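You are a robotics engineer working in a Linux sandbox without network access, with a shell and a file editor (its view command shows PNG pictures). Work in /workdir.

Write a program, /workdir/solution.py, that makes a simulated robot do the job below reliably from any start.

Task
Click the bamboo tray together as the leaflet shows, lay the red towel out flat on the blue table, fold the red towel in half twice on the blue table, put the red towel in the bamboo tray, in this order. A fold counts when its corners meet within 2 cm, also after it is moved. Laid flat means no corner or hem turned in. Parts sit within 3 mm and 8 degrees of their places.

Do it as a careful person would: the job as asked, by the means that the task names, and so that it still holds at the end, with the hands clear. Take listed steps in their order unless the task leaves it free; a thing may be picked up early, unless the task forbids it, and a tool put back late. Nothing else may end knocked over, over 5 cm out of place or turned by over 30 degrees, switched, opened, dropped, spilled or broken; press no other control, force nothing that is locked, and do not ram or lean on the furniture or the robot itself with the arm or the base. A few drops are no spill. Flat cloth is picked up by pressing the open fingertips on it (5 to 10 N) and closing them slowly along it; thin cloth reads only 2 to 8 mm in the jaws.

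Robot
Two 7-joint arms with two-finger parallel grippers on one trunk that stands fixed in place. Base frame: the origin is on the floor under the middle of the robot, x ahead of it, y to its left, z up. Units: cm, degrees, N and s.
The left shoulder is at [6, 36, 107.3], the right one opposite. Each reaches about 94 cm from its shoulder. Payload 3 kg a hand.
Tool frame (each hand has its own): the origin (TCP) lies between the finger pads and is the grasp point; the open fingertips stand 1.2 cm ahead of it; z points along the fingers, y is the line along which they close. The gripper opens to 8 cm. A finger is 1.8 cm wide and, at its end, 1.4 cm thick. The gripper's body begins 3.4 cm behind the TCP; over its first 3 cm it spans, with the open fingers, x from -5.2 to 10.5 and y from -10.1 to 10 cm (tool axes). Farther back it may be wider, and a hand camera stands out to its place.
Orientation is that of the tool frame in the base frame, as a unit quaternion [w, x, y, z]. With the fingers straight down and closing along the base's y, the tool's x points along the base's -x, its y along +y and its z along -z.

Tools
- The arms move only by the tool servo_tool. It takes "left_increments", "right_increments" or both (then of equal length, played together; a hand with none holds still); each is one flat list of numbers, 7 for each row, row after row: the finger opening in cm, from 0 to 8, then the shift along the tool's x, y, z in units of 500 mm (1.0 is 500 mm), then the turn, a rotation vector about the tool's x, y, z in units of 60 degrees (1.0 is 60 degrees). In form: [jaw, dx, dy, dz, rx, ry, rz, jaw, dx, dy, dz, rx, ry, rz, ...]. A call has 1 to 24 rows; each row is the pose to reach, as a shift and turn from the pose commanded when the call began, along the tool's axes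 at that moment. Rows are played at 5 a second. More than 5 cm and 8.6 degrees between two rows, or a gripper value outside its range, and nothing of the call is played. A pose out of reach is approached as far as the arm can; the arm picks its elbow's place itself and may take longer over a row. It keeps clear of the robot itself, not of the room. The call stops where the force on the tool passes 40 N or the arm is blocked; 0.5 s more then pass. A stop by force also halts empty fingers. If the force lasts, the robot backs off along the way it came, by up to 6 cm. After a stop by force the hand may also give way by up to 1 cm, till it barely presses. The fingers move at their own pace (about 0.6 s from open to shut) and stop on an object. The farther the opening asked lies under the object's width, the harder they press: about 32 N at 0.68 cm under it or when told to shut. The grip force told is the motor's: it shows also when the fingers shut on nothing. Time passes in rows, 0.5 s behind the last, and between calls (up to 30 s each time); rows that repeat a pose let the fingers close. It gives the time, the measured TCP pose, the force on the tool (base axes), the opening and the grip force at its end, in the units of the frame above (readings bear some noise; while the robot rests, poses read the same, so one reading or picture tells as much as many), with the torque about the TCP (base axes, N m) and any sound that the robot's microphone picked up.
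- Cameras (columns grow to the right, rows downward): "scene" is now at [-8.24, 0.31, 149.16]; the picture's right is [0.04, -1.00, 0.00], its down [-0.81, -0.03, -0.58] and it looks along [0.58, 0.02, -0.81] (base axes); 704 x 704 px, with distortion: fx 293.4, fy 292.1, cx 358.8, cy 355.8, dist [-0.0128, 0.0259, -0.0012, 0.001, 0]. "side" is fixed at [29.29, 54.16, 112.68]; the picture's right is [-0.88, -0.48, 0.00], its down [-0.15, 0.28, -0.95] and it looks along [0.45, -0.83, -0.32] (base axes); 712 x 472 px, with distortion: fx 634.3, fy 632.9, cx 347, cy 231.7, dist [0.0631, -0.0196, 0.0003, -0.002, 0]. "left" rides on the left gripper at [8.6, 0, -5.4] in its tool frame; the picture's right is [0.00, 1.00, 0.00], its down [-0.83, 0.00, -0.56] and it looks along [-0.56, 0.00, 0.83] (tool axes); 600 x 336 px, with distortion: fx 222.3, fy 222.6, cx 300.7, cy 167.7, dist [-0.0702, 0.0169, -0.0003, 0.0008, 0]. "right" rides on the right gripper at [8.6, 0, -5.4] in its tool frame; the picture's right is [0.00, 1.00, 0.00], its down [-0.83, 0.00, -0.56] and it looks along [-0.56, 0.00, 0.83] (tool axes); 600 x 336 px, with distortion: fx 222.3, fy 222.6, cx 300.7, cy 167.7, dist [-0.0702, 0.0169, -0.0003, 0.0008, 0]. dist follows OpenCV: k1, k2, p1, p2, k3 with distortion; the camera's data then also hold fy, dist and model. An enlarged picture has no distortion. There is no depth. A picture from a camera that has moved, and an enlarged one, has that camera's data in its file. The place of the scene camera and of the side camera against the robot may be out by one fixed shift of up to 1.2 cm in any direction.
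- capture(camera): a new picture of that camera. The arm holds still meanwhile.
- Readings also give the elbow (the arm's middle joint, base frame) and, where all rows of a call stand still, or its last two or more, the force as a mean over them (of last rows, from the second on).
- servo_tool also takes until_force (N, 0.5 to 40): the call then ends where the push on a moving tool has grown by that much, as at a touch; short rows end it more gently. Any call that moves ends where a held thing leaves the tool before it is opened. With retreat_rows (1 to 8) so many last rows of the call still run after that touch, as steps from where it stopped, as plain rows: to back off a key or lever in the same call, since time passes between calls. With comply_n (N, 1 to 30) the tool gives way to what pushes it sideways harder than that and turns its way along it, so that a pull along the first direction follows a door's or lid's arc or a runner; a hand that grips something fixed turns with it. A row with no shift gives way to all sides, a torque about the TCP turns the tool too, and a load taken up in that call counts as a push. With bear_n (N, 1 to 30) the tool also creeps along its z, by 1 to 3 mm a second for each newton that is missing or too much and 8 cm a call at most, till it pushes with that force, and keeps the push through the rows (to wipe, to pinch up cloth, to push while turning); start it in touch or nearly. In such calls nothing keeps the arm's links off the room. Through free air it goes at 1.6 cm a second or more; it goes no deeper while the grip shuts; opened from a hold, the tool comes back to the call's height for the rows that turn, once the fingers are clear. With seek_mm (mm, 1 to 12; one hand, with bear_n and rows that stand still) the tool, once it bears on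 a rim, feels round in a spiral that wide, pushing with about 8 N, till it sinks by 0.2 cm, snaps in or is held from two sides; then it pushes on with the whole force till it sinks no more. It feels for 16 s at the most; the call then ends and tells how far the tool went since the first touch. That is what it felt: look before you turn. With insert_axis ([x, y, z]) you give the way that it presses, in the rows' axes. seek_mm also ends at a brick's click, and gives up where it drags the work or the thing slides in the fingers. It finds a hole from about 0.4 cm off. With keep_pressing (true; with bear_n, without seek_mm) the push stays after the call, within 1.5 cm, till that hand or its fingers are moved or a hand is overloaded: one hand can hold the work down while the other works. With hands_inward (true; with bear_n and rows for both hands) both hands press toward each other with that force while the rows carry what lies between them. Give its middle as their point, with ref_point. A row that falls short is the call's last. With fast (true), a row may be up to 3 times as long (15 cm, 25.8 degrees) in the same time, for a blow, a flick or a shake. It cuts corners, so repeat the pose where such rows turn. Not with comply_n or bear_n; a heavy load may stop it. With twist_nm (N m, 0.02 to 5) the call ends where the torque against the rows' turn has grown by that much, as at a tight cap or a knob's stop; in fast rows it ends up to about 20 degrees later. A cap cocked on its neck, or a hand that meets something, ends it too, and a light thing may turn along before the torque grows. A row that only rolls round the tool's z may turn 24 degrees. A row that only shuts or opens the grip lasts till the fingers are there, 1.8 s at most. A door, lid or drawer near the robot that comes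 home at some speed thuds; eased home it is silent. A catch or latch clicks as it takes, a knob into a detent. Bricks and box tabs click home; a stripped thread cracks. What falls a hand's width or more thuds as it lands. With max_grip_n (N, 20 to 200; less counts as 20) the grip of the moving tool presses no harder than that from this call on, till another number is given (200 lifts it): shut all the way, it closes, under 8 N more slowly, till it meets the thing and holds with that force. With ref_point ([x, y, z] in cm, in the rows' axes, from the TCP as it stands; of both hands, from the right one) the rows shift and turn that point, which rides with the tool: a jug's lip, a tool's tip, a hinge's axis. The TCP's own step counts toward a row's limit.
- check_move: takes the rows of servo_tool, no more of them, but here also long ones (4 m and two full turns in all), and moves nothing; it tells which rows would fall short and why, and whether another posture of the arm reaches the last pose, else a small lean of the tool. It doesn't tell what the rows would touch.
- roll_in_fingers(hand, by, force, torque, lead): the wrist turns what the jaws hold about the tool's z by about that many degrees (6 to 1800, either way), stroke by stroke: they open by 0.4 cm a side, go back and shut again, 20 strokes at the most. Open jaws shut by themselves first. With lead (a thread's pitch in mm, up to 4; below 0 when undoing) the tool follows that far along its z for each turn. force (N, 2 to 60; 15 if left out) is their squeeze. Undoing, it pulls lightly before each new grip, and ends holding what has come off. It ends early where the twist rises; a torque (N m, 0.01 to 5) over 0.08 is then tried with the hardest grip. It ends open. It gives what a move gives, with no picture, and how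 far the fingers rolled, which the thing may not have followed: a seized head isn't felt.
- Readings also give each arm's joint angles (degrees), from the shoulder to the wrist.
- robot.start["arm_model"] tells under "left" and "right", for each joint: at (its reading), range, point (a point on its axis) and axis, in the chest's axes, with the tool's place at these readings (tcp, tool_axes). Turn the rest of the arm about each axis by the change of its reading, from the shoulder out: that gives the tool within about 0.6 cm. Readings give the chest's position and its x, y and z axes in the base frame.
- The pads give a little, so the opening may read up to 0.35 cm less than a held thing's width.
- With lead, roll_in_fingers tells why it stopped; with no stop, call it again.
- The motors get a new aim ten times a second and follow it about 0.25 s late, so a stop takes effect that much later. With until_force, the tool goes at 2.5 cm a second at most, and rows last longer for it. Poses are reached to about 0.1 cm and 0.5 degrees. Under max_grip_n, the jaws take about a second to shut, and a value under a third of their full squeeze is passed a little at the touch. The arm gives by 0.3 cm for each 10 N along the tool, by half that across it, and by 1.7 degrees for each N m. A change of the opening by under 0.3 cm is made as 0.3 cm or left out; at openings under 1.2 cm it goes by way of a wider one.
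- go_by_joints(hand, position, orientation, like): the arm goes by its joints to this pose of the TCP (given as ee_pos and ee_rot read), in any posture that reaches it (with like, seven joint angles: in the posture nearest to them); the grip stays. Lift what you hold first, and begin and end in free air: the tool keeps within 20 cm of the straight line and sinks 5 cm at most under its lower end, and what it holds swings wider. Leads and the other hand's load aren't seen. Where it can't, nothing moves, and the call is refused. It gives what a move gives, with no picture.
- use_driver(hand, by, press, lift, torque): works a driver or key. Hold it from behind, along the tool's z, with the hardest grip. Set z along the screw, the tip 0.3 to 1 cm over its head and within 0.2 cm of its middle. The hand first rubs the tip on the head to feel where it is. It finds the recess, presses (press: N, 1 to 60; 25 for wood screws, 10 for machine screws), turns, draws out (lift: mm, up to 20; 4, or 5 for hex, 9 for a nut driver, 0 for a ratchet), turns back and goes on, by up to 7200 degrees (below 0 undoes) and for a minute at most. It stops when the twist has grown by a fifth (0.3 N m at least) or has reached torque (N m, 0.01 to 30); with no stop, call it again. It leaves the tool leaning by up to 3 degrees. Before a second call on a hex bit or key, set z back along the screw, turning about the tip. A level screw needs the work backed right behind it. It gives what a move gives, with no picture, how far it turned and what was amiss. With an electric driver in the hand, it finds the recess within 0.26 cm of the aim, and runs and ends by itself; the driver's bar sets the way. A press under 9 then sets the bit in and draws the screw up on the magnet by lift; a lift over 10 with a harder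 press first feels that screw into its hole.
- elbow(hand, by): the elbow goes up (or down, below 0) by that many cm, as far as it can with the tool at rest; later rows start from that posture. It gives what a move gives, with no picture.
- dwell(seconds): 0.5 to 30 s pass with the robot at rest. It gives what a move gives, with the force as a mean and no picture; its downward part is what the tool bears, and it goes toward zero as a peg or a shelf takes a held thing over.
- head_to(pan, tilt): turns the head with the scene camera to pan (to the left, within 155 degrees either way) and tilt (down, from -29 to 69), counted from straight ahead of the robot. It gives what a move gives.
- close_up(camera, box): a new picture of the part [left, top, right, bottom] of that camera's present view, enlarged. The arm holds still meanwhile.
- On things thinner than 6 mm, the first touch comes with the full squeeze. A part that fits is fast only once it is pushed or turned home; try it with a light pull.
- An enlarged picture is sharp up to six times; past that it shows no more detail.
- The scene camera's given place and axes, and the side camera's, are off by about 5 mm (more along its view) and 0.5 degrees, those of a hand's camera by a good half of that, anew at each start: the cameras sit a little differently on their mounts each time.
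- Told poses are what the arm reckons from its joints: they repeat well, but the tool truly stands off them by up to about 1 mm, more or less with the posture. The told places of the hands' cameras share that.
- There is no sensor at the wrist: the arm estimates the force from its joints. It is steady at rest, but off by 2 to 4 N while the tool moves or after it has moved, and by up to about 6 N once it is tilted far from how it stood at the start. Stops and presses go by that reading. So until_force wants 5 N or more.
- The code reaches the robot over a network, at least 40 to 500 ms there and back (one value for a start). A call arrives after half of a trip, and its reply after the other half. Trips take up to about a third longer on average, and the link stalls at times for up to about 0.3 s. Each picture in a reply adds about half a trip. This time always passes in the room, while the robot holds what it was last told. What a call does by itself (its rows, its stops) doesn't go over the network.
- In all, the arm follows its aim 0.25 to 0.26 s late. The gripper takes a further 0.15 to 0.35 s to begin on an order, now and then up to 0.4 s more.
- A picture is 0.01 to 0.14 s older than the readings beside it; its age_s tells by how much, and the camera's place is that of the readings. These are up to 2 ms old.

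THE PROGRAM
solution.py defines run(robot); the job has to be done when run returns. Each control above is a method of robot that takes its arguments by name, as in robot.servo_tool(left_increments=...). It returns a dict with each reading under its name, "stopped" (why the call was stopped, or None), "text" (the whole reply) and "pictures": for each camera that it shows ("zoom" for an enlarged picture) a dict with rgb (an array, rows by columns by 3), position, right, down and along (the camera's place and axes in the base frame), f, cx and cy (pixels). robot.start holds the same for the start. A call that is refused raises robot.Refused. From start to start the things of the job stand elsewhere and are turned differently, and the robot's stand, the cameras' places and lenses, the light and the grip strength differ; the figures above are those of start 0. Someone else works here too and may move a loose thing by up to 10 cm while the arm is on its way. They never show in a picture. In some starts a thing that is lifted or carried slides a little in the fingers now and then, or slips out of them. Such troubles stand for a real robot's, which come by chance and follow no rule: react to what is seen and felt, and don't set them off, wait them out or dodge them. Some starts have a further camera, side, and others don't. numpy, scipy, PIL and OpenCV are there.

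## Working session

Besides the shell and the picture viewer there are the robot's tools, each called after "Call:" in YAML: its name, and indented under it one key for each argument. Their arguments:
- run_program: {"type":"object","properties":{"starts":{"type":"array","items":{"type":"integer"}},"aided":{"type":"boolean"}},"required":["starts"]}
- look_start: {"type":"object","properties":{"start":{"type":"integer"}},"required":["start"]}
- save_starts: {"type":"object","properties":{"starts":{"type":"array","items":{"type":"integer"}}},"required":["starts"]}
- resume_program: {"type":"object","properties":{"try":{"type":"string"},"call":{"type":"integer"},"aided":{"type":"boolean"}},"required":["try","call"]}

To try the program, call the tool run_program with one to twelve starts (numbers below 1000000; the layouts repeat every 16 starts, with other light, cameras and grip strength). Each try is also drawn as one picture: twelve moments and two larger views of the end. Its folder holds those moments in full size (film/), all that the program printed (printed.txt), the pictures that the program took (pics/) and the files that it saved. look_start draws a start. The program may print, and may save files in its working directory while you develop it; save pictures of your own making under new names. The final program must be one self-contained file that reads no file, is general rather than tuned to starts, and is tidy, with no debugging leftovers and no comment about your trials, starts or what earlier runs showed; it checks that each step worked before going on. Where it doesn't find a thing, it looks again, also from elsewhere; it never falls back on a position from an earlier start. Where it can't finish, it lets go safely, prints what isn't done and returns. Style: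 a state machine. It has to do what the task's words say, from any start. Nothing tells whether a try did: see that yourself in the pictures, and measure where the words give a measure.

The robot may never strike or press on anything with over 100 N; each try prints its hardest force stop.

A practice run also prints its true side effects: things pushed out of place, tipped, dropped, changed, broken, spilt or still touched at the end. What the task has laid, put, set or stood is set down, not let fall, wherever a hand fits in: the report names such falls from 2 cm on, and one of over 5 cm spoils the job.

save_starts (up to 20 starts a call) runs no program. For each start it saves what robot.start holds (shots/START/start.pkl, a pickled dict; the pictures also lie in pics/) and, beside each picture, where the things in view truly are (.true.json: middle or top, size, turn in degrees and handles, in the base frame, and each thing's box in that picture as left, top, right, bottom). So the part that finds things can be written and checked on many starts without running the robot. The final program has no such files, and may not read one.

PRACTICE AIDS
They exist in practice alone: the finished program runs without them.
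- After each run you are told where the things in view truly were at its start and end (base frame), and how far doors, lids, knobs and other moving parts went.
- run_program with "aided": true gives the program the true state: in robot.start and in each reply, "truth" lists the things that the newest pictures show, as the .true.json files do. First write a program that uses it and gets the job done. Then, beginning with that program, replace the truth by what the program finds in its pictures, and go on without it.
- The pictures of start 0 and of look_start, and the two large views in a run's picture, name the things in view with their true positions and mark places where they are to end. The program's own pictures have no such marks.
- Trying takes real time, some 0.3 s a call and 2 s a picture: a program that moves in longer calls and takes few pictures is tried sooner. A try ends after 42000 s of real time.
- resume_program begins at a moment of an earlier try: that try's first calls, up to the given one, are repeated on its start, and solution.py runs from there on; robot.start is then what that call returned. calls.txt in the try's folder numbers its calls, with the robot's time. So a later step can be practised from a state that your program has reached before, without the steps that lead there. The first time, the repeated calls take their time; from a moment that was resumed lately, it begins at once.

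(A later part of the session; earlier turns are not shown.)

```bash
cd /workdir; wc -l src/*; cat src/i_towel.py
```

```text
    95 src/a_geo.py
   108 src/b_shapes.py
   214 src/c_view.py
   147 src/d_find.py
   203 src/e_arms.py
    39 src/f_eyes.py
   141 src/g_place.py
   380 src/h_assembly.py
   584 src/i_towel.py
    61 src/z_job.py
  1972 total


# ---------------------------------------------------------------- the towel

LENGTH, WIDTH = 49.9, 35.4      # of the towel
LOW = TOP + 0.7                 # fingertips just above flat cloth
PINCH = 4.5                     # opening of the fingers for a pinch
MARGIN = 2.6                    # a fold leaves the towel about this far from the table's edge
OVERHANG = 1.9                  # so much cloth beyond the table's edge lets a finger get under it
BESIDE = 2.3                    # how far from the ends of that cloth the hands take it
TAKEN = 2.5                     # and how much of it they then hold
SKEW = 0.9                      # the weave makes a fold run askew by so many degrees
OUTWARD, ALONG = (0, 180), (180, 180)       # headings of the hands in a hold
ANY_WAY = [(90, 90), ALONG, OUTWARD, (0, 0)]
NEAR, RIGHT, FAR, LEFT = range(4)       # the sides of the towel's outline


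class Hold(collections.namedtuple("Hold", "middle way span headings lean")):
    """Both hands on the towel: the middle between their fingertips, the bearing and the distance from the
    right hand to the left, their cameras' headings counted from that bearing, and how their wrists lean."""

    def point(self, hand):
        return self.middle + SIDE[hand] * self.span / 2 * toward(self.way)

    def pose(self, hand):
        k = HANDS.index(hand)
        return tips_at(self.point(hand), self.way + self.headings[k], np.broadcast_to(self.lean, (2, 3))[k])

    def poses(self):
        return {hand: self.pose(hand) for hand in HANDS}

    def strain(self):
        return sum(strain(hand, self.pose(hand)) for hand in HANDS)

    def crowding(self):
        """Zero while each wrist, seen from above, keeps well away from the other arm."""
        total = 0
        for hand, other in (HANDS, HANDS[::-1]):
            arm = outreach(other, self.pose(other))[:2]
            wrist = (outreach(hand, self.pose(hand)) + shoulder(hand) - shoulder(other))[:2]
            total += max(0, 1 - np.linalg.norm(wrist - arm * np.clip(wrist @ arm / (arm @ arm), 0, 1)) / 30) ** 2
        return total

    def at(self, x=None, y=None, z=None, **changes):
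        middle = [old if new is None else new for old, new in zip(self.middle, (x, y, z))]
        return self._replace(middle=np.array(middle), **changes)

    def __repr__(s): return "Hold(%s way %.0f span %.1f %s lean %s)" % (s.middle, s.way, s.span, s.headings, np.broadcast_to(s.lean, (2, 3))[:, :2].ravel().round())  #DEV
    def towards(self, other, count=4):
        """Holds that lead evenly to another one."""
        return [Hold(*(np.add(a, np.subtract(b, a) * k / count) for a, b in zip(self, other)))
                for k in range(1, count + 1)]


def easiest(hold):
    """A hold on the table whose hands lean about their closing lines, no more than the arms ask for."""
    sides = np.array([toward(hold.way + heading) for heading in hold.headings])
    return min((hold.at(z=LOW + np.abs(leans).max() / 65, lean=sides * np.c_[list(leans)])
                for leans in itertools.product((0, 10, -10, 20, -20), repeat=2)),
               key=lambda option: option.strain() + 2 * option.crowding() + np.linalg.norm(option.lean) / 100)


def airborne(hold):
    """A hold in the air whose hands lean as the reach asks for; the nearer one ducks out from under the other arm."""
    leans = np.array([reaching(hand, hold.point(hand)) for hand in HANDS])
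    behind = toward(hold.way)[0]
    near = int(behind > 0)
    aside = SIDE[HANDS[near]] * (21 + 29 * ramp(hold.middle[2] - TOP, 8, 25))
    leans[near] += abs(behind) * (leans[1 - near] * X + aside * Y - leans[near])
    return hold.at(lean=leans)


def laying(high, end, way, size):
    """Holds that bring a hanging towel to where its hem is to lie, and holds that lay it down along a way from there.

    They overshoot and come back, so that the strip beyond the fingers meets the table pointing ahead.
    """
    over = end.at(*(end.middle + 1.5 * way + 2.2 * Z))
    start = over.at(*(over.middle + (size - 3.5) * Z - (size + 1.6) * way))
    touch = start.at(*(start.middle + 5.5 * way - 4.5 * Z))
    return list(map(airborne, high.towards(start, 6))), [*map(airborne, [touch, *touch.towards(over)[:-1]]), over, end]


class Laundry(Workplace):
    """The states that lay the towel flat, fold it and put it in the tray."""

    towel = None                # its outline at the last look
    folds = 0
    depths = None               # of the folded towel's sides, measured while all of it lay on the table
    tugs = 0                    # how often it was smoothed since it was laid down
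    trailing = None             # the side of its outline that trailed when it was laid down
    face = 1                    # 1 while the face that was up at first is up, -1 for the other, 0 if not known
    in_vain = ()                # holds that were tried since the last one that worked
    tries = 0                   # how often its middle line was pinched
    laid_in = False             # whether it was let go in the tray

    @property
    def middle(self):
        """Where, along the table, both hands reach the towel best."""
        return 0.73 * self.front - 21

    def see_towel(self, height=TOP):
        self.arms.park(jaw=PINCH)
        view = self.eyes.scene((self.front - 8, self.front + 58), (self.middle - 48, self.middle + 58))
        self.towel = Outline(view, self, height)
        log("  towel", view.n, self.towel.area / LENGTH / WIDTH, self.towel.sides, self.towel.flaws, self.towel.dent)  #DEV
        log("   seen", self.towel.corners[:, :2].ravel(), "true", *true_towel(view))  #DEV
        return self.towel

    def holds_cloth(self, hand):
        return self.arms.jaw[hand] == 0 and self.arms.width(hand) >= 0.1

    def as_held(self, hold):
        """A hold with the places that the fingertips have now."""
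        left, right = (tips(self.arms.pose(hand)) for hand in HANDS)
        return hold.at(*(left + right) / 2, way=wrap(bearing(left - right), hold.way), span=np.linalg.norm(left - right))

    def lead(self, *holds, step=3.0, enough=all, **options):
        """Carry the towel through holds; cloth that gives in the fingers is no slip while enough hands hold it."""
        arms = self.arms
        for _ in range(3):
            with contextlib.suppress(Trouble):
                arrived = arms.follow({hand: [hold.pose(hand) for hold in holds] for hand in HANDS}, step, **options)
                break
            log("  gave", [arms.width(h) for h in HANDS])  #DEV
            arrived, now = False, self.as_held(holds[0]).middle
            holds = holds[np.argmin([np.linalg.norm(hold.middle - now) for hold in holds]):]
            if not enough(map(self.holds_cloth, HANDS)):
                break
        if arms.jaw["left"] == 0 and not enough(map(self.holds_cloth, HANDS)):
            raise Trouble("the towel has slipped out of the fingers")
        if not arrived and "until_force" not in options:
            raise Trouble("the hands do not get through with the towel")

    def come_down(self, goals):
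        """Lower hands to the cloth, slowly enough to stop at anything in their way."""
        self.arms.follow({hand: [goal] for hand, goal in goals.items()}, step=1.5, until_force=18)
        if any(self.arms.pose(hand)[2, 3] > goal[2, 3] + 1 for hand, goal in goals.items()):
            raise Trouble("the fingers do not get down to the towel")

    def pinch(self, goals):
        """Press open fingertips on the cloth and shut them; a hand that gets too little tries again farther in."""
        arms, centre = self.arms, self.towel.cloth.mean(0)
        arms.travel({hand: raised(goal, 7) for hand, goal in goals.items()}, jaw=PINCH)
        for least in (0.18, 0.18, 0.1):
            self.come_down(goals)
            arms.play({hand: [(opening, arms.pose(hand)) for opening in [PINCH] * 4 + [PINCH / 2] + [0] * 5]
                       for hand in goals}, bear_n=12)
            if max(map(arms.width, goals)) > 0.38:
                log("  still open", [arms.width(h) for h in goals])  #DEV
                arms.play({hand: [(0, arms.pose(hand))] * 5 for hand in goals}, bear_n=6)
            log("  pinch", [(h, tips(arms.pose(h)), arms.width(h)) for h in goals])  #DEV
            goals = {hand: shift(*1.7 * toward(bearing(centre - tips(goal)))) @ goal
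                     for hand, goal in goals.items() if arms.width(hand) < least}
            if not goals:
                return
            arms.grip(goals, PINCH)
            arms.follow({hand: [raised(goal, 2)] for hand, goal in goals.items()})
        raise Trouble("the towel does not come up in the fingers")

    def let_go(self, strokes):
        """Open the hands a little and stroke the pinched ridges out, each hand along its way."""
        self.arms.grip(strokes, 3.0)
        self.arms.follow({hand: [shift(*way) @ self.arms.pose(hand)] for hand, way in strokes.items()}, step=1.5)
        self.arms.rise(strokes, 12)

    def unpinch(self, way):
        """Open the fingers on the cloth so that the leading ones draw the ridge flat, and pull the slack after it."""
        rows = [(0, 0)] * 3 + [(1.6, 0), (3.2, 0.8), (4.8, 1.6), (4.8, 2.4), (4.8, 3.2), (4.8, 4), (4.8, 4)]
        self.arms.play({hand: [(opening, shift(*ahead * way) @ self.arms.pose(hand)) for opening, ahead in rows]
                        for hand in HANDS}, bear_n=5)
        log("  unpinched", [(tips(self.arms.pose(h)), self.arms.force(h)) for h in HANDS])  #DEV

    def tug(self, hold, goal):
        """Press the fingertips on the cloth and slide it along with them."""
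        arms = self.arms
        arms.travel(hold.at(z=TOP + 6).poses(), jaw=1.3)
        self.come_down(hold.at(z=hold.middle[2] - 0.25).poses())
        steps = int(np.clip(max(apart(hold.pose(hand), goal.pose(hand)) @ [0.7, 0.15] for hand in HANDS) + 3, 4, 18))
        holds = [hold] * 5 + hold.towards(goal, steps) + [goal]
        arms.play({hand: [(1.3, raised(step.pose(hand), arms.pose(hand)[2, 3] - hold.pose(hand)[2, 3])) for step in holds]
                   for hand in HANDS}, bear_n=V.press)
        log("  tugged", [(tips(arms.pose(h)), arms.force(h)) for h in HANDS])  #DEV
        arms.rise(HANDS, 8)
        self.in_vain = ()

    def draw_towel_aside(self):
        """Draw the towel to the left by its left edge, to bare what lies under it."""
        cloth = self.see_towel().cloth
        strip = cloth[(np.abs(cloth[:, 0] - np.median(cloth[:, 0])) < 3) & on_table(self.table, cloth, 1)]
        if strip[:, 1].min() > self.table[1, 3] + 20 or strip[:, 1].max() > self.table[1, 3] + 62:
            raise Trouble(f"the {self.kind} is not in sight")
        goal = tips_at((strip[:, 0].mean(), strip[:, 1].max() - 3.5, LOW), 180)
        self.pinch({"left": goal})
        with contextlib.suppress(Trouble):
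            self.arms.move("left", shift(0, 3, 0.6) @ goal, step=1)
        self.arms.move("left", shift(0, 11, 0.6) @ goal, shift(0, 12, 0) @ goal, step=2.5)
        self.let_go({"left": 4 * Y + 0.5 * Z})
        return self.find_parts

    def bring_tray(self, y):
        """Slide the tray near the table's front, lengthwise, unless it stands there; tells whether it did."""
        self.arms.park()
        self.follow_tray()
        goal = shift(max(self.front + 14.5, 50), y, TOP) @ turn(Z, wrap(90, bearing(self.tray[:3, 0]), 180))
        there = np.all(apart(self.tray, goal) < [2, 4])
        log("  tray", spot(self.tray), bearing(self.tray[:3, 0]), "goal", spot(goal), there)  #DEV
        if not there:
            self.slide_tray(goal)
        return there

    def clear_table(self):
        """Move the tray to the right, out of the towel's way."""
        self.bring_tray(max(self.table[1, 3] - TABLE_SIZE[1] / 2 + 18, self.middle - 56))
        V.begin(self)  #DEV
        return self.judge_towel

    def worst_corner(self):
        return self.towel.flaws[self.bare(self.towel.corners, 1.5)].max(initial=0)

    def lies_open(self):
        """Whether all four corners show, with no more than wrinkles between them."""
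        towel = self.towel
        sides = np.roll(towel.sides, towel.first) - [LENGTH, WIDTH] * 2
        return np.all((sides < 2.5) & (sides > -6)) and self.worst_corner() < 9.5 and towel.area > 0.9 * LENGTH * WIDTH

    def lies_folded(self):
        """Whether the outline is that of the folds made so far."""
        size, sides = np.array([LENGTH / 2, WIDTH / self.folds]), self.towel.sides.reshape(2, 2).max(0)
        return np.all(np.abs(sides - size) < 3.3) and 0.8 < self.towel.area / size.prod() < 1.25

    def front_edge(self):
        """Both ends of the folded towel's front edge; once over the table's edge, they are reckoned from the back."""
        front, back = (np.array([self.towel.square_corner(k) for k in corners]) for corners in ((0, 1), (3, 2)))
        if self.depths is None:
            self.depths = back[:, 0] - front[:, 0]
        elif front[:, 0].min() < self.front + 0.5:
            front[:, 0] = back[:, 0] - self.depths
        return front

    def judge_towel(self):
        """Go on from how the towel lies."""
        self.see_towel()
        if self.folds and self.lies_folded():
            log("  front edge", *self.front_edge(), "depth", self.depths, "front", self.front)  #DEV
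            if any(abs(self.front - OVERHANG - end[0]) > 0.7 for end in self.front_edge()):
                return self.draw_to_edge
            return self.fold_again if self.folds == 1 else self.stow
        self.folds = 0
        if not self.lies_open():
            return self.spread
        if not self.bare(self.towel.rim, 0.6).all() or self.effort(self.crease_hold()) > 2.5:
            return self.drag
        slack = max(slack for slack, _ in self.lines())
        log("  slack", np.array([slack for slack, _ in self.lines()]), self.tugs)  #DEV
        if slack < 0.7 + 0.1 * self.tugs and self.towel.dent < 1.8 and self.worst_corner() < 6.5:
            return self.fold
        return self.smooth if self.tugs < 4 else self.spread

    def effort(self, hold):
        """Zero for a hold that the arms reach with ease and with room round the hands."""
        room = min(gap(hand_shape(PINCH), pose, self.obstacles()) for pose in hold.poses().values())
        cramped = max(0, 26 - hold.span) * abs(toward(hold.way)[0]) / 2 + 2 * max(0, 16 - hold.span)
        return 4 * hold.strain() + 4 * max(0, 1.5 - room) + cramped + (abs(hold.way - 90) / 105) ** 6

    def holds_at(self, points, choices):
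        """The ways to share two points of the cloth between the hands, each with its cost."""
        usable = self.towel.cloth[self.bare(self.towel.cloth, 3)]
        if not len(usable):
            raise Trouble("the towel does not lie on the table")
< truncated lines 283-327 >
...elf.tugs += 1
        self.tug(*option[1])
        return self.judge_towel

    def drag(self):
        """Draw the open towel, by a side that leads, toward where it is folded."""
        towel, options = self.towel, []
        middle, edges = towel.corners.mean(0), np.roll(towel.corners, -1, 0) - towel.corners
        wanted = [self.front + 20.5, np.clip(middle[1], self.middle - 1, self.middle + 9), TOP] - middle
        swing = wrap(90 - bearing(edges[towel.first] - edges[towel.first + 2]), 0, 180)
        for side, edge in enumerate(map(unit, edges)):
            ahead = max(0, wanted @ np.cross(edge, Z))
            way = ahead * np.cross(edge, Z) + np.clip(wanted @ edge, -ahead - 2, ahead + 2) * edge
            for cost, hold in self.holds_at(self.corner_points(side, 2.5, 2.2), ANY_WAY):
                goal = hold.at(*carry(shift(*(middle + way)) @ turn(Z, swing), hold.middle - middle), way=hold.way + swing)
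                goal = easiest(goal.at(span=hold.span + 0.5))
                options.append((cost + self.effort(goal) + np.linalg.norm(wanted - way) - ahead / 5, [hold, goal]))
        option = self.cheapest(options)
        if option is None:
            return self.spread
        self.tug(*option[1])
        return self.judge_towel

    def aloft(self, hold):
        """A hold high enough for the towel to hang free, with the reach to draw the hands apart."""
        return airborne(hold.at(self.front + 18.7, 3, TOP + 50, span=WIDTH + 1)).at(span=hold.span)

    def corner_hold(self, along, across):
        """The best hold for lifting the towel: by a short side with clean corners, best of all one that has trailed."""
        towel, options = self.towel, []
        for side in range(4):
            flaws = np.minimum(towel.flaws[[side, (side + 1) % 4]], 15).sum()
            merit = 14 * (side == self.trailing) + 5 * (side % 2 != towel.first) - flaws / 4
            for cost, hold in self.holds_at(self.corner_points(side, along, across), [OUTWARD]):
                lifted = hold.at(z=TOP + 12)
                options.append((cost - merit + 6 * (hold.way > 150), [hold, lifted, *lifted.towards(self.aloft(hold))]))
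        option = self.cheapest(options)
        if option is None:
            raise Trouble("no two corners of the towel are within reach")
        return option[1][0]

    def stretch(self, high, span):
        """Draw the hands apart, up to a span, till the edge between them is taut."""
        if all(map(self.holds_cloth, HANDS)):
            self.lead(high.at(span=span), step=0.3, enough=any, until_force=5)
        log("  stretched", self.as_held(high).span, self.arms.width("left"), self.arms.width("right"))  #DEV
        return high.at(span=self.as_held(high).span - 0.5)

    def spread(self):
        """Lift the towel by two corners, draw them apart, and lay it down with the held edge leading."""
        arms, heaped = self.arms, self.towel.area < 0.4 * LENGTH * WIDTH
        if heaped:
            arms.travel({"left": looking_at(self.towel.cloth.mean(0), 38, 180, 22)})
            self.towel = Outline(self.eyes.hand("left"), self, TOP + 0.8)
            log("  from above", self.towel.corners[:, :2].ravel(), self.towel.flaws)  #DEV
            arms.park()
        hold = self.corner_hold(1.5, 1.8) if heaped else self.corner_hold(V.along, V.across)
        log("  hold", hold, "trailing", self.trailing)  #DEV
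        leads = np.sign((hold.middle - self.towel.cloth.mean(0)) @ toward(hold.way + 90))
        self.pinch(hold.poses())
        V.peek(self)  #DEV
        self.trailing, self.tugs = None, 0
        hold = self.as_held(hold).at(z=TOP + 12)
        self.lead(hold, *hold.towards(self.aloft(hold)), enough=any)
        high = self.stretch(self.aloft(hold), WIDTH + 1)
        V.peek(self)  #DEV
        if high.span > WIDTH - 0.5:
            square = airborne(high.at(y=self.middle + 5, z=TOP + 40, way=90))
            self.lead(*map(airborne, high.towards(square)), enough=any)
            high = self.stretch(square, LENGTH - 2)
            self.lay(high, [easiest(high.at(self.front + x)) for x in (6.5, 4.5)], -X, WIDTH)
            self.face *= leads
        else:
            across, size = high.at(high.middle[0] - 1.8 * heaped, z=LOW + 0.3, way=0), LENGTH - 5 * heaped
            if leads > 0:
                self.lay(high, [airborne(across.at(y=y)) for y in (34.5, 32, 29.5)], Y, size)
            else:
                self.lay(high, [easiest(across.at(y=y)) for y in (-5.5, -3, -0.5, -8)], -Y, size)
            self.trailing = RIGHT if leads > 0 else LEFT
        self.in_vain = ()
        return self.judge_towel

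    def lay(self, high, ends, way, size):
        """Lay the hanging towel down along a way, up to the first of some holds that the arms get to."""
        for end in ends:
            there, down = laying(high, end, way, size)
            if self.arms.can_follow({hand: [hold.pose(hand) for hold in there + down] for hand in HANDS}):
                break
        log("  lay", down[-1])  #DEV
        self.lead(*there, enough=any, rest=5)
        log("  there", *[(self.arms.reading[h + "_elbow"], np.round(self.arms.reading[h + "_joint angles"]).astype(int).tolist()) for h in HANDS])  #DEV
        self.lead(*down, step=2.5, enough=any)
        V.peek(self, "left")  #DEV
        if not all(map(self.holds_cloth, HANDS)):
            self.face = 0
        if self.towel.area > 0.6 * LENGTH * WIDTH and max(map(self.arms.width, HANDS)) < 0.33 and V.unpinch:
            self.unpinch(way)
        else:
            self.arms.grip(HANDS, PINCH)
        self.arms.rise(HANDS, 12)

    def crease_hold(self):
        """The hold at both ends of the flat towel's short middle line."""
        towel, first = self.towel, self.towel.first
        ends = [(towel.corners[k] + towel.corners[(k + 1) % 4]) / 2 for k in (first, first + 2)]
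        right, left = sorted(ends, key=lambda end: end @ toward(20))
        middle, way = (left + right) / 2, unit(left - right)
        along = (towel.cloth - middle)[np.abs((towel.cloth - middle) @ np.cross(Z, way)) < 1] @ way
        middle += (along.min() + along.max()) / 2 * way + (LOW + 0.25 - TOP) * Z
        return Hold(middle - 0.15 * np.cross(Z, way), bearing(way) + V.skew * self.face, np.ptp(along) - 5, ALONG, -19 * way)

    def fold(self):
        """Lift the towel by its short middle line till both halves hang, and lay them down sideways."""
        hold = self.crease_hold()
        bow = (hold.middle - self.towel.corners.mean(0)) @ toward(hold.way)
        log("  crease", hold, "bow", bow)  #DEV
        self.tries += 1
        self.pinch(hold.at(span=hold.span - 0.9 * (self.tries % 2 == 0)).poses())
        V.peek(self)  #DEV
        if max(map(self.arms.width, HANDS)) > 0.38 and self.tries < 5:
            self.arms.grip(HANDS, PINCH + 1)
            self.arms.rise(HANDS, 12)
            return self.judge_towel
        hold = self.as_held(hold)
        hold = hold.at(z=TOP + 26.5, span=hold.span + 0.3)
        high = hold.at(self.front + MARGIN + WIDTH / 2 + max(bow, 0) / 2, self.middle + 22, way=0, lean=-16 * X - 14 * Y)
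        touch = high.at(y=self.middle + 8, z=TOP + 18.5, lean=-18 * X - 5 * Y)
        low = high.at(y=self.middle - 10.5, z=LOW + 0.25, lean=-21 * X + 7 * Y)
        self.lead(hold)
        self.lead(*hold.towards(high))
        self.lead(high.at(y=self.middle + 16, z=TOP + 22.5), touch, *touch.towards(low), low.at(y=self.middle - 12.5))
        V.peek(self, "left")  #DEV
        self.let_go(dict.fromkeys(HANDS, 1.5 * Z - 3.5 * Y))
        self.folds, self.depths, self.trailing = 1, None, None
        return self.judge_towel

    def draw_to_edge(self):
        """Slide the folded towel till its front edge stands out over the table's."""
        left, right = self.front_edge()
        way, middle = bearing(left - right), (left + right) / 2
        inset = 4.6 if middle[0] > self.front - OVERHANG else self.depths.mean() - 4.6
        hold = easiest(Hold(middle + inset * toward(way - 90), way, np.linalg.norm(left - right) - 5, OUTWARD, 0 * X))
        self.tug(hold, hold.at(self.front - OVERHANG + inset, way=90))
        return self.judge_towel

    def scoop(self):
        """Get a finger of each hand under the cloth that overhangs the table, and shut the other down on it."""
        arms, (left, right), wide = self.arms, self.front_edge(), 6.5
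        room = ramp(self.front, 30.5, 35)       # close to the robot's body the hands stand steeper and dip less
        lean = 37 + 8 * room

        def under(x, z, opening=wide):
            lower = np.array([self.front + x, (left + right)[1] / 2, TOP + z])
            return Hold(lower + turn(Y, -lean)[:3, 0] * opening / 2, 90, (left - right)[1] - 2 * BESIDE, OUTWARD, -lean * X)

        arms.travel(under(-4, 14).at(lean=0 * X).poses(), jaw=wide)
        arms.follow({hand: [pose] for hand, pose in under(-4, 10).poses().items()})
        for hand, like in zip(HANDS, ([25, 0, 12, 160, -120, 30, 63], [8, 20, 40, 140, -103, 45, 46])):
            arms.repose(hand, under(-4, 10).pose(hand), like)
        self.lead(under(-4, -1.2 - 2.3 * room), under(-2.5, -2.3 - 1.2 * room), under(-0.6, -2.8 - 0.7 * room),
                  under(-0.45, 0.1), under(0.1, 0.6), step=1.5)
        openings = [*np.arange(wide - 0.8, 1.25, -0.8), 0, 0, 0]
        arms.play({hand: [(now, under(0.1, 0.6, before).pose(hand)) for before, now in zip([wide] + openings, openings)]
                   for hand in HANDS})
        log("  clamped", [(arms.width(h), arms.force(h)) for h in HANDS], tips(arms.pose("left")))  #DEV
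        V.peek(self, "left")  #DEV
        if min(map(arms.width, HANDS)) < 0.1 + 0.08 * self.folds:
            arms.grip(HANDS, 2.0)
            self.lead(under(-3, 3.5, 2.0), step=1.5)
            self.withdraw(under(-3, 3.5, 2.0))
            raise Trouble("not all layers of the towel are in the fingers")
        hold = under(0, 5, 0)
        self.lead(hold)
        return hold

    def withdraw(self, hold):
        """Raise the open hands from the table's edge and set them upright."""
        self.lead(hold.at(z=TOP + 10), hold.at(self.front + 10, z=TOP + 18, lean=0 * X), step=4)

    def fold_again(self):
        """Lift the towel by its front edge, lay it down with the back edge in front, and fold the one onto the other."""
        x, free, hold = self.front, WIDTH - TAKEN + 0.4, self.scoop()
        up = hold.at(x - 4.5, z=TOP + free + 2.5, lean=0 * X)
        self.lead(up.at(x + 3, lean=-10 * X))
        self.lead(up, step=1.5, rest=3)
        out = hold.at(x + MARGIN + free - V.loss, z=TOP + 14, lean=-10 * X)
        self.lead(up.at(z=TOP + free - 5), up.at(x + 6, z=TOP + free - 8), out, step=2.5)
        for _ in range(3):
            view = self.eyes.scene((x - 8, x + 30), (out.middle[1] - 22, out.middle[1] + 22))
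            left, right = map(Outline(view, self).square_corner, (0, 1))
            log("  out", view.n, TAKEN, tips(self.arms.pose("left")), "tail", left, right, *true_towel(view))  #DEV
            short = x + MARGIN - min(left[0], right[0])
            if short < 1.6:
                break
            out = out.at(out.middle[0] + short)
            self.lead(out, step=1.5)
        way = bearing(left - right)
        if abs(way - 90) > 12 or abs(short) > 4 or abs(np.linalg.norm(left - right) - LENGTH / 2) > 3:
            raise Trouble("the towel does not trail straight from the hands")
        edge, back = left - (hold.span / 2 + BESIDE - 0.45) * toward(way), toward(way - 90)

        def over(along, z, lean):
            return hold.at(*(edge + along * back + z * Z), way=way, lean=-lean * back)

        end = TAKEN + V.back
        self.lead(over(WIDTH / 2, 14.5, 18), over(end + 3, 4.8, 38), over(end, 1.9, 38), step=2.5)
        V.peek(self, "left")  #DEV
        self.arms.grip(HANDS, 1.3)
        self.lead(over(end - 4, 4.5, 38), step=1.5)
        self.withdraw(over(end - 4, 4.5, 38))
        self.folds, self.depths = 2, None
        return self.judge_towel

    def stow(self):
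        """Bring the tray up, take the folded towel by its open edges and lay it in."""
        if not self.bring_tray(np.mean(self.front_edge(), 0)[1] - 32.5):
            return self.judge_towel
        hold, (x, y, _) = self.scoop(), spot(self.tray)
        splay = 7 * ramp(-y, 27, 32)        # far to the right, the wrists have to make room for each other
        high = hold.at(self.front + 4, z=TOP + 25, lean=-15 * X + np.outer([splay, -splay], Y))
        way = wrap(bearing(self.tray[:3, 0]), 90, 180)

        def over(along, z):
            return high.at(*(np.array([x, y, TOP + z]) + along * toward(way - 90)), way=way)

        self.lead(high, over(V.far, 25), rest=4)
        self.lead(over(V.far, 17.5), over(V.near, 3.3), step=2)
        V.peek(self, "left")  #DEV
        self.arms.grip(HANDS, 1.6)
        self.laid_in = True
        self.lead(over(-7.6, 3.6), over(-8.2, 14), step=1.5)
        return self.check_stowed

    def check_stowed(self):
        """See that the towel lies folded within the tray's walls."""
        towel = self.see_towel(TOP + RIM)
        within = in_tray(self.tray, towel.cloth, -2).mean()
        log("  within", within)  #DEV
        V.finish(self)  #DEV
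        if within > 0.95 and 0.75 < towel.area / (LENGTH * WIDTH / 4) < 1.45:
            return None
        self.laid_in = within > 0.1
        return self.give_up if self.laid_in else self.clear_table

    def put_towel_down(self):
        """Take an empty hand away, lower cloth that is still held onto the table, and let go of it."""
        arms = self.arms
        holding = [hand for hand in HANDS if self.holds_cloth(hand)]
        for hand in HANDS:
            if arms.reading[hand + "_elbow"][0] < -14:
                arms.repose(hand, raised(arms.pose(hand), 5), easy_posture(hand))
        arms.follow({hand: [raised(arms.pose(hand), 0 if hand in holding else 8)] for hand in HANDS}, step=2)
        if not holding:
            return
        self.face, self.trailing = 0, None
        arms.park([hand for hand in HANDS if hand not in holding])
        now, y = np.mean([tips(arms.pose(hand)) for hand in holding], 0), self.middle + 5 + 8 * sum(map(SIDE.get, holding))

        def upright(*points):
            """Paths that bring the middle of the hands' hold through points."""
            return {hand: [motion(np.r_[(tips(pose) - now) * [1, 1, 0] + point, -slant(pose)]) @ shift(*-tips(pose)) @ pose
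                           for point in points] for hand in holding for pose in [arms.pose(hand)]}

        high = now[2] > TOP + 8
        down = upright([self.front + 18, y, TOP + 2] if high else [*now[:2], TOP + 2])
        if high:
            arms.follow(upright([*now[:2], max(now[2], TOP + 26)], [self.front + 24, y, TOP + 42], [self.front + 18, y, TOP + 14]), step=3)
        arms.follow(down, step=1.5, until_force=12)
        arms.grip(holding, PINCH)
        arms.rise(holding, 12)
```

```bash
cd /workdir; cat src/e_arms.py
```

```text
# ---------------------------------------------------------------- arms

def hand_at(point, heading, lean=0.0):
    """Fingers down, the camera on the side of the heading; with lean the wrist moves to that side."""
    return shift(*point) @ turn(Z, heading) @ turn(X, 180) @ turn(Y, -lean)


def tips_at(point, heading, lean=np.zeros(3)):
    """The fingertips at a point; lean is a level vector, in degrees, along which the wrist leans over."""
    return motion(np.r_[point, np.cross(Z, lean)]) @ hand_at(TIP * Z, heading)


def tips(pose):
    return carry(pose, TIP * Z)


def raised(pose, height):
    return shift(0, 0, height) @ pose


def shoulder(hand):
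    return np.array([6.0, 36.0 * SIDE[hand], 107.3])


def easy_posture(hand):
    return [27 * SIDE[hand], -42, 0, 155, 0, 67, 26 * SIDE[hand]]


def slant(pose):
    """The rotation vector that tips a tool from straight down to its direction."""
    axis = np.cross(-Z, pose[:3, 2])
    return unit(axis + 1e-9 * X) * np.degrees(np.arccos(np.clip(-pose[2, 2], -1, 1)))


def winding(hand, pose):
    """How far the wrist is wound outward from the camera facing its shoulder; about -120 to 210 is in reach."""
    upright = motion(np.r_[0, 0, 0, -slant(pose)]) @ pose
    return wrap(-SIDE[hand] * (bearing(upright[:3, 0]) - bearing(shoulder(hand) - spot(pose))), 45)


def outreach(hand, pose):
    """From the shoulder to the wrist."""
    return carry(pose, -21 * Z) - shoulder(hand)


def strain(hand, pose):
    """Zero for a pose that the arm reaches with ease, about 1 at its limits."""
    stretch = np.linalg.norm(outreach(hand, pose))
    return (max(0, stretch - 72, 31 - stretch) / 5) ** 2 + max(0, (abs(winding(hand, pose) - 45) - 120) / 35) ** 2


def reaching(hand, point):
    """How a wrist has to lean toward its shoulder for the fingertips to reach a point with ease."""
    way = unit((shoulder(hand) - point) * [1, 1, 0])
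    return way * next((lean for lean in range(0, 70, 2)
                       if np.linalg.norm(outreach(hand, tips_at(point, 0, lean * way))) < 71), 70)


def fingers(opening):
    inner = opening / 2
    return [Prism([(-1.05, side * y, z) for y, z in ((inner, TIP), (inner + 1.4, TIP), (inner + 2.6, -3.4), (inner, -3.4))],
                  2.1 * X) for side in (1, -1)]


def hand_shape(opening):
    return Shape([box((-5.2, 5.2), (-10.1, 10.1), (-10, -3.4)), box((5, 10.5), (-2.5, 2.5), (-10, -3.4)),
                  box((-5.5, 5.5), (-5.5, 5.5), (-28, -10)), *fingers(opening)], pitch=0.8)


def gap(shape, pose, others):
    """The least distance from a shape to other things (shape, pose); below zero where they overlap."""
    least = np.inf
    for other, other_pose in others:
        between = inverse(other_pose) @ pose
        least = min(least, other.distance(carry(between, shape.points)).min(),
                    shape.distance(carry(inverse(between), other.points)).min())
    return least


class Arms:
    """Moves the hands through poses of the base frame."""

    def __init__(self, robot):
        self.robot, self.reading = robot, robot.start
        self.jaw = dict.fromkeys(HANDS, 8.0)
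        self.clicks = 0             # how often something was heard to click home

    def pose(self, hand):
        pose = shift(*self.reading[hand + "_ee_pos"])
        pose[:3, :3] = Rotation.from_quat(np.roll(self.reading[hand + "_ee_rot"], -1)).as_matrix()
        return pose

    def width(self, hand):
        return self.reading[hand + "_gripper_width"]

    def force(self, hand):
        return np.array(self.reading[hand + "_wrist_force"])

    def increments(self, plan):
        return {hand + "_increments": [float(value) for jaw, pose in rows
                                       for value in (jaw, *difference(self.pose(hand), pose) / np.repeat([50, 60], 3))]
                for hand, rows in plan.items()}

    def play(self, plan, **options):
        """One call of rows (opening, pose) for each hand in the plan; tells whether it ran to its end."""
        self.reading = self.robot.servo_tool(**self.increments(plan), **options)
        self.jaw.update({hand: rows[-1][0] for hand, rows in plan.items()})
        self.clicks += bool(re.search("heard:.*(snap|click)", self.reading["text"]))
        note(self, plan, options)  #DEV
        if "left the tool" in (self.reading["stopped"] or ""):
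            raise Trouble("what the hand held has slipped out of it")
        return not self.reading["stopped"]

    def follow(self, paths, step=4.5, jaw=None, rest=0, **options):
        """Lead hands through their lists of poses, all together; tells whether they arrived."""
        self.jaw.update({hand: jaw for hand in paths if jaw is not None})
        limits = np.array([step, 20.0 if step > 5 else 8.0])
        if step > 5:
            options["fast"] = True
        waypoints = list(zip(*paths.values()))
        while waypoints:
            now, rows = [self.pose(hand) for hand in paths], []
            for goals in waypoints:
                count = max(1, *(int(np.ceil((apart(a, b) / limits).max() - 0.05)) for a, b in zip(now, goals)))
                rows += [[a @ motion(difference(a, b) * (k + 1) / count) for a, b in zip(now, goals)]
                         for k in range(count)]
                now = goals
            rows += rows[-1:] * rest if len(rows) + rest <= 24 else []
            rows, waypoints = rows[:24], rows[24:]
            plan = {hand: [(self.jaw[hand], row[k]) for row in rows] for k, hand in enumerate(paths)}
            if not self.play(plan, **options):
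                return False
            slack = [6, 20] if waypoints else [0.8, 3]
            if any(np.any(apart(self.pose(hand), plan[hand][-1][1]) > slack) for hand in paths):
                return False
        return True

    def can_follow(self, paths):
        """Whether the robot reckons that the hands get through their poses; nothing moves."""
        plan = {hand: [(self.jaw[hand], pose) for pose in poses] for hand, poses in paths.items()}
        try:
            text = self.robot.check_move(**self.increments(plan))["text"]
            if "fall short" in text: log("    check", text[:330])  #DEV
            return "fall short" not in text
        except self.robot.Refused as refusal:
            log("    check refused", refusal)  #DEV
            return False

    def move(self, hand, *poses, **options):
        return self.follow({hand: poses}, **options)

    def rise(self, hands, height, **options):
        return self.follow({hand: [raised(self.pose(hand), height)] for hand in hands}, **options)

    def grip(self, hands, opening, **options):
        self.play({hand: [(opening, self.pose(hand))] for hand in hands}, **options)

    def route(self, hand, goal, height):
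        """Poses up to a height, across with the wrist unwinding the way it can, and down to the goal."""
        start = self.pose(hand)
        a, b = (np.r_[spot(pose)[:2], max(height, pose[2, 3]), slant(pose), winding(hand, pose)] for pose in (start, goal))
        poses = []
        for share in np.linspace(0, 1, 4):
            state = a + (b - a) * share
            heading = bearing(shoulder(hand) - state[:3]) - SIDE[hand] * state[6]
            poses.append(motion(state[:6]) @ hand_at((0, 0, 0), heading))
        return poses + [goal]

    def travel(self, goals, height=TOP + 16, step=9.0, jaw=None):
        """Bring hands to poses in free air, changing an arm's posture if it falls short."""
        if not self.follow({hand: self.route(hand, goal, height) for hand, goal in goals.items()}, step, jaw, rest=1):
            if self.reading["stopped"]:
                raise Trouble("a hand was stopped on its way: " + self.reading["stopped"])
        for hand, goal in goals.items():
            if np.any(apart(self.pose(hand), goal) > [0.8, 3]) and not self.move(hand, goal):
                self.rise([hand], max(0, height + 6 - self.pose(hand)[2, 3]))
                self.repose(hand, raised(goal, max(0, height + 6 - goal[2, 3])))
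                if not self.move(hand, goal):
                    raise Trouble(f"the {hand} hand does not reach its goal")

    def repose(self, hand, goal, like=None):
        """Go to a pose by the joints, which frees an arm from an awkward posture."""
        w_last = Rotation.from_matrix(goal[:3, :3]).as_quat()
        try:
            self.reading = self.robot.go_by_joints(hand=hand, position=spot(goal).tolist(),
                                                   orientation=np.roll(w_last, 1).tolist(), **({"like": like} if like else {}))
            note(self, {}, "joints")  #DEV
        except self.robot.Refused as refusal:
            raise Trouble(f"the {hand} arm finds no posture: {refusal}")

    def park(self, hands=HANDS, jaw=None):
        """Take hands out to the sides, clear of the table and of the scene camera's view."""
        goals = {hand: hand_at((35, 50 * SIDE[hand], 108), 180) for hand in hands}
        away = {hand: goal for hand, goal in goals.items() if np.any(apart(self.pose(hand), goal) > [1, 3])}
        if away:
            self.travel(away, TOP + 22, jaw=jaw)
        for hand, goal in goals.items():
            twisted = np.abs(np.subtract(self.reading[hand + "_joint angles"], easy_posture(hand))).max() > 60
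            if twisted or SIDE[hand] * self.reading[hand + "_elbow"][1] < 27:
                log("  elbow", hand, self.reading[hand + "_elbow"], self.reading[hand + "_joint angles"])  #DEV
                self.repose(hand, goal, easy_posture(hand))
```

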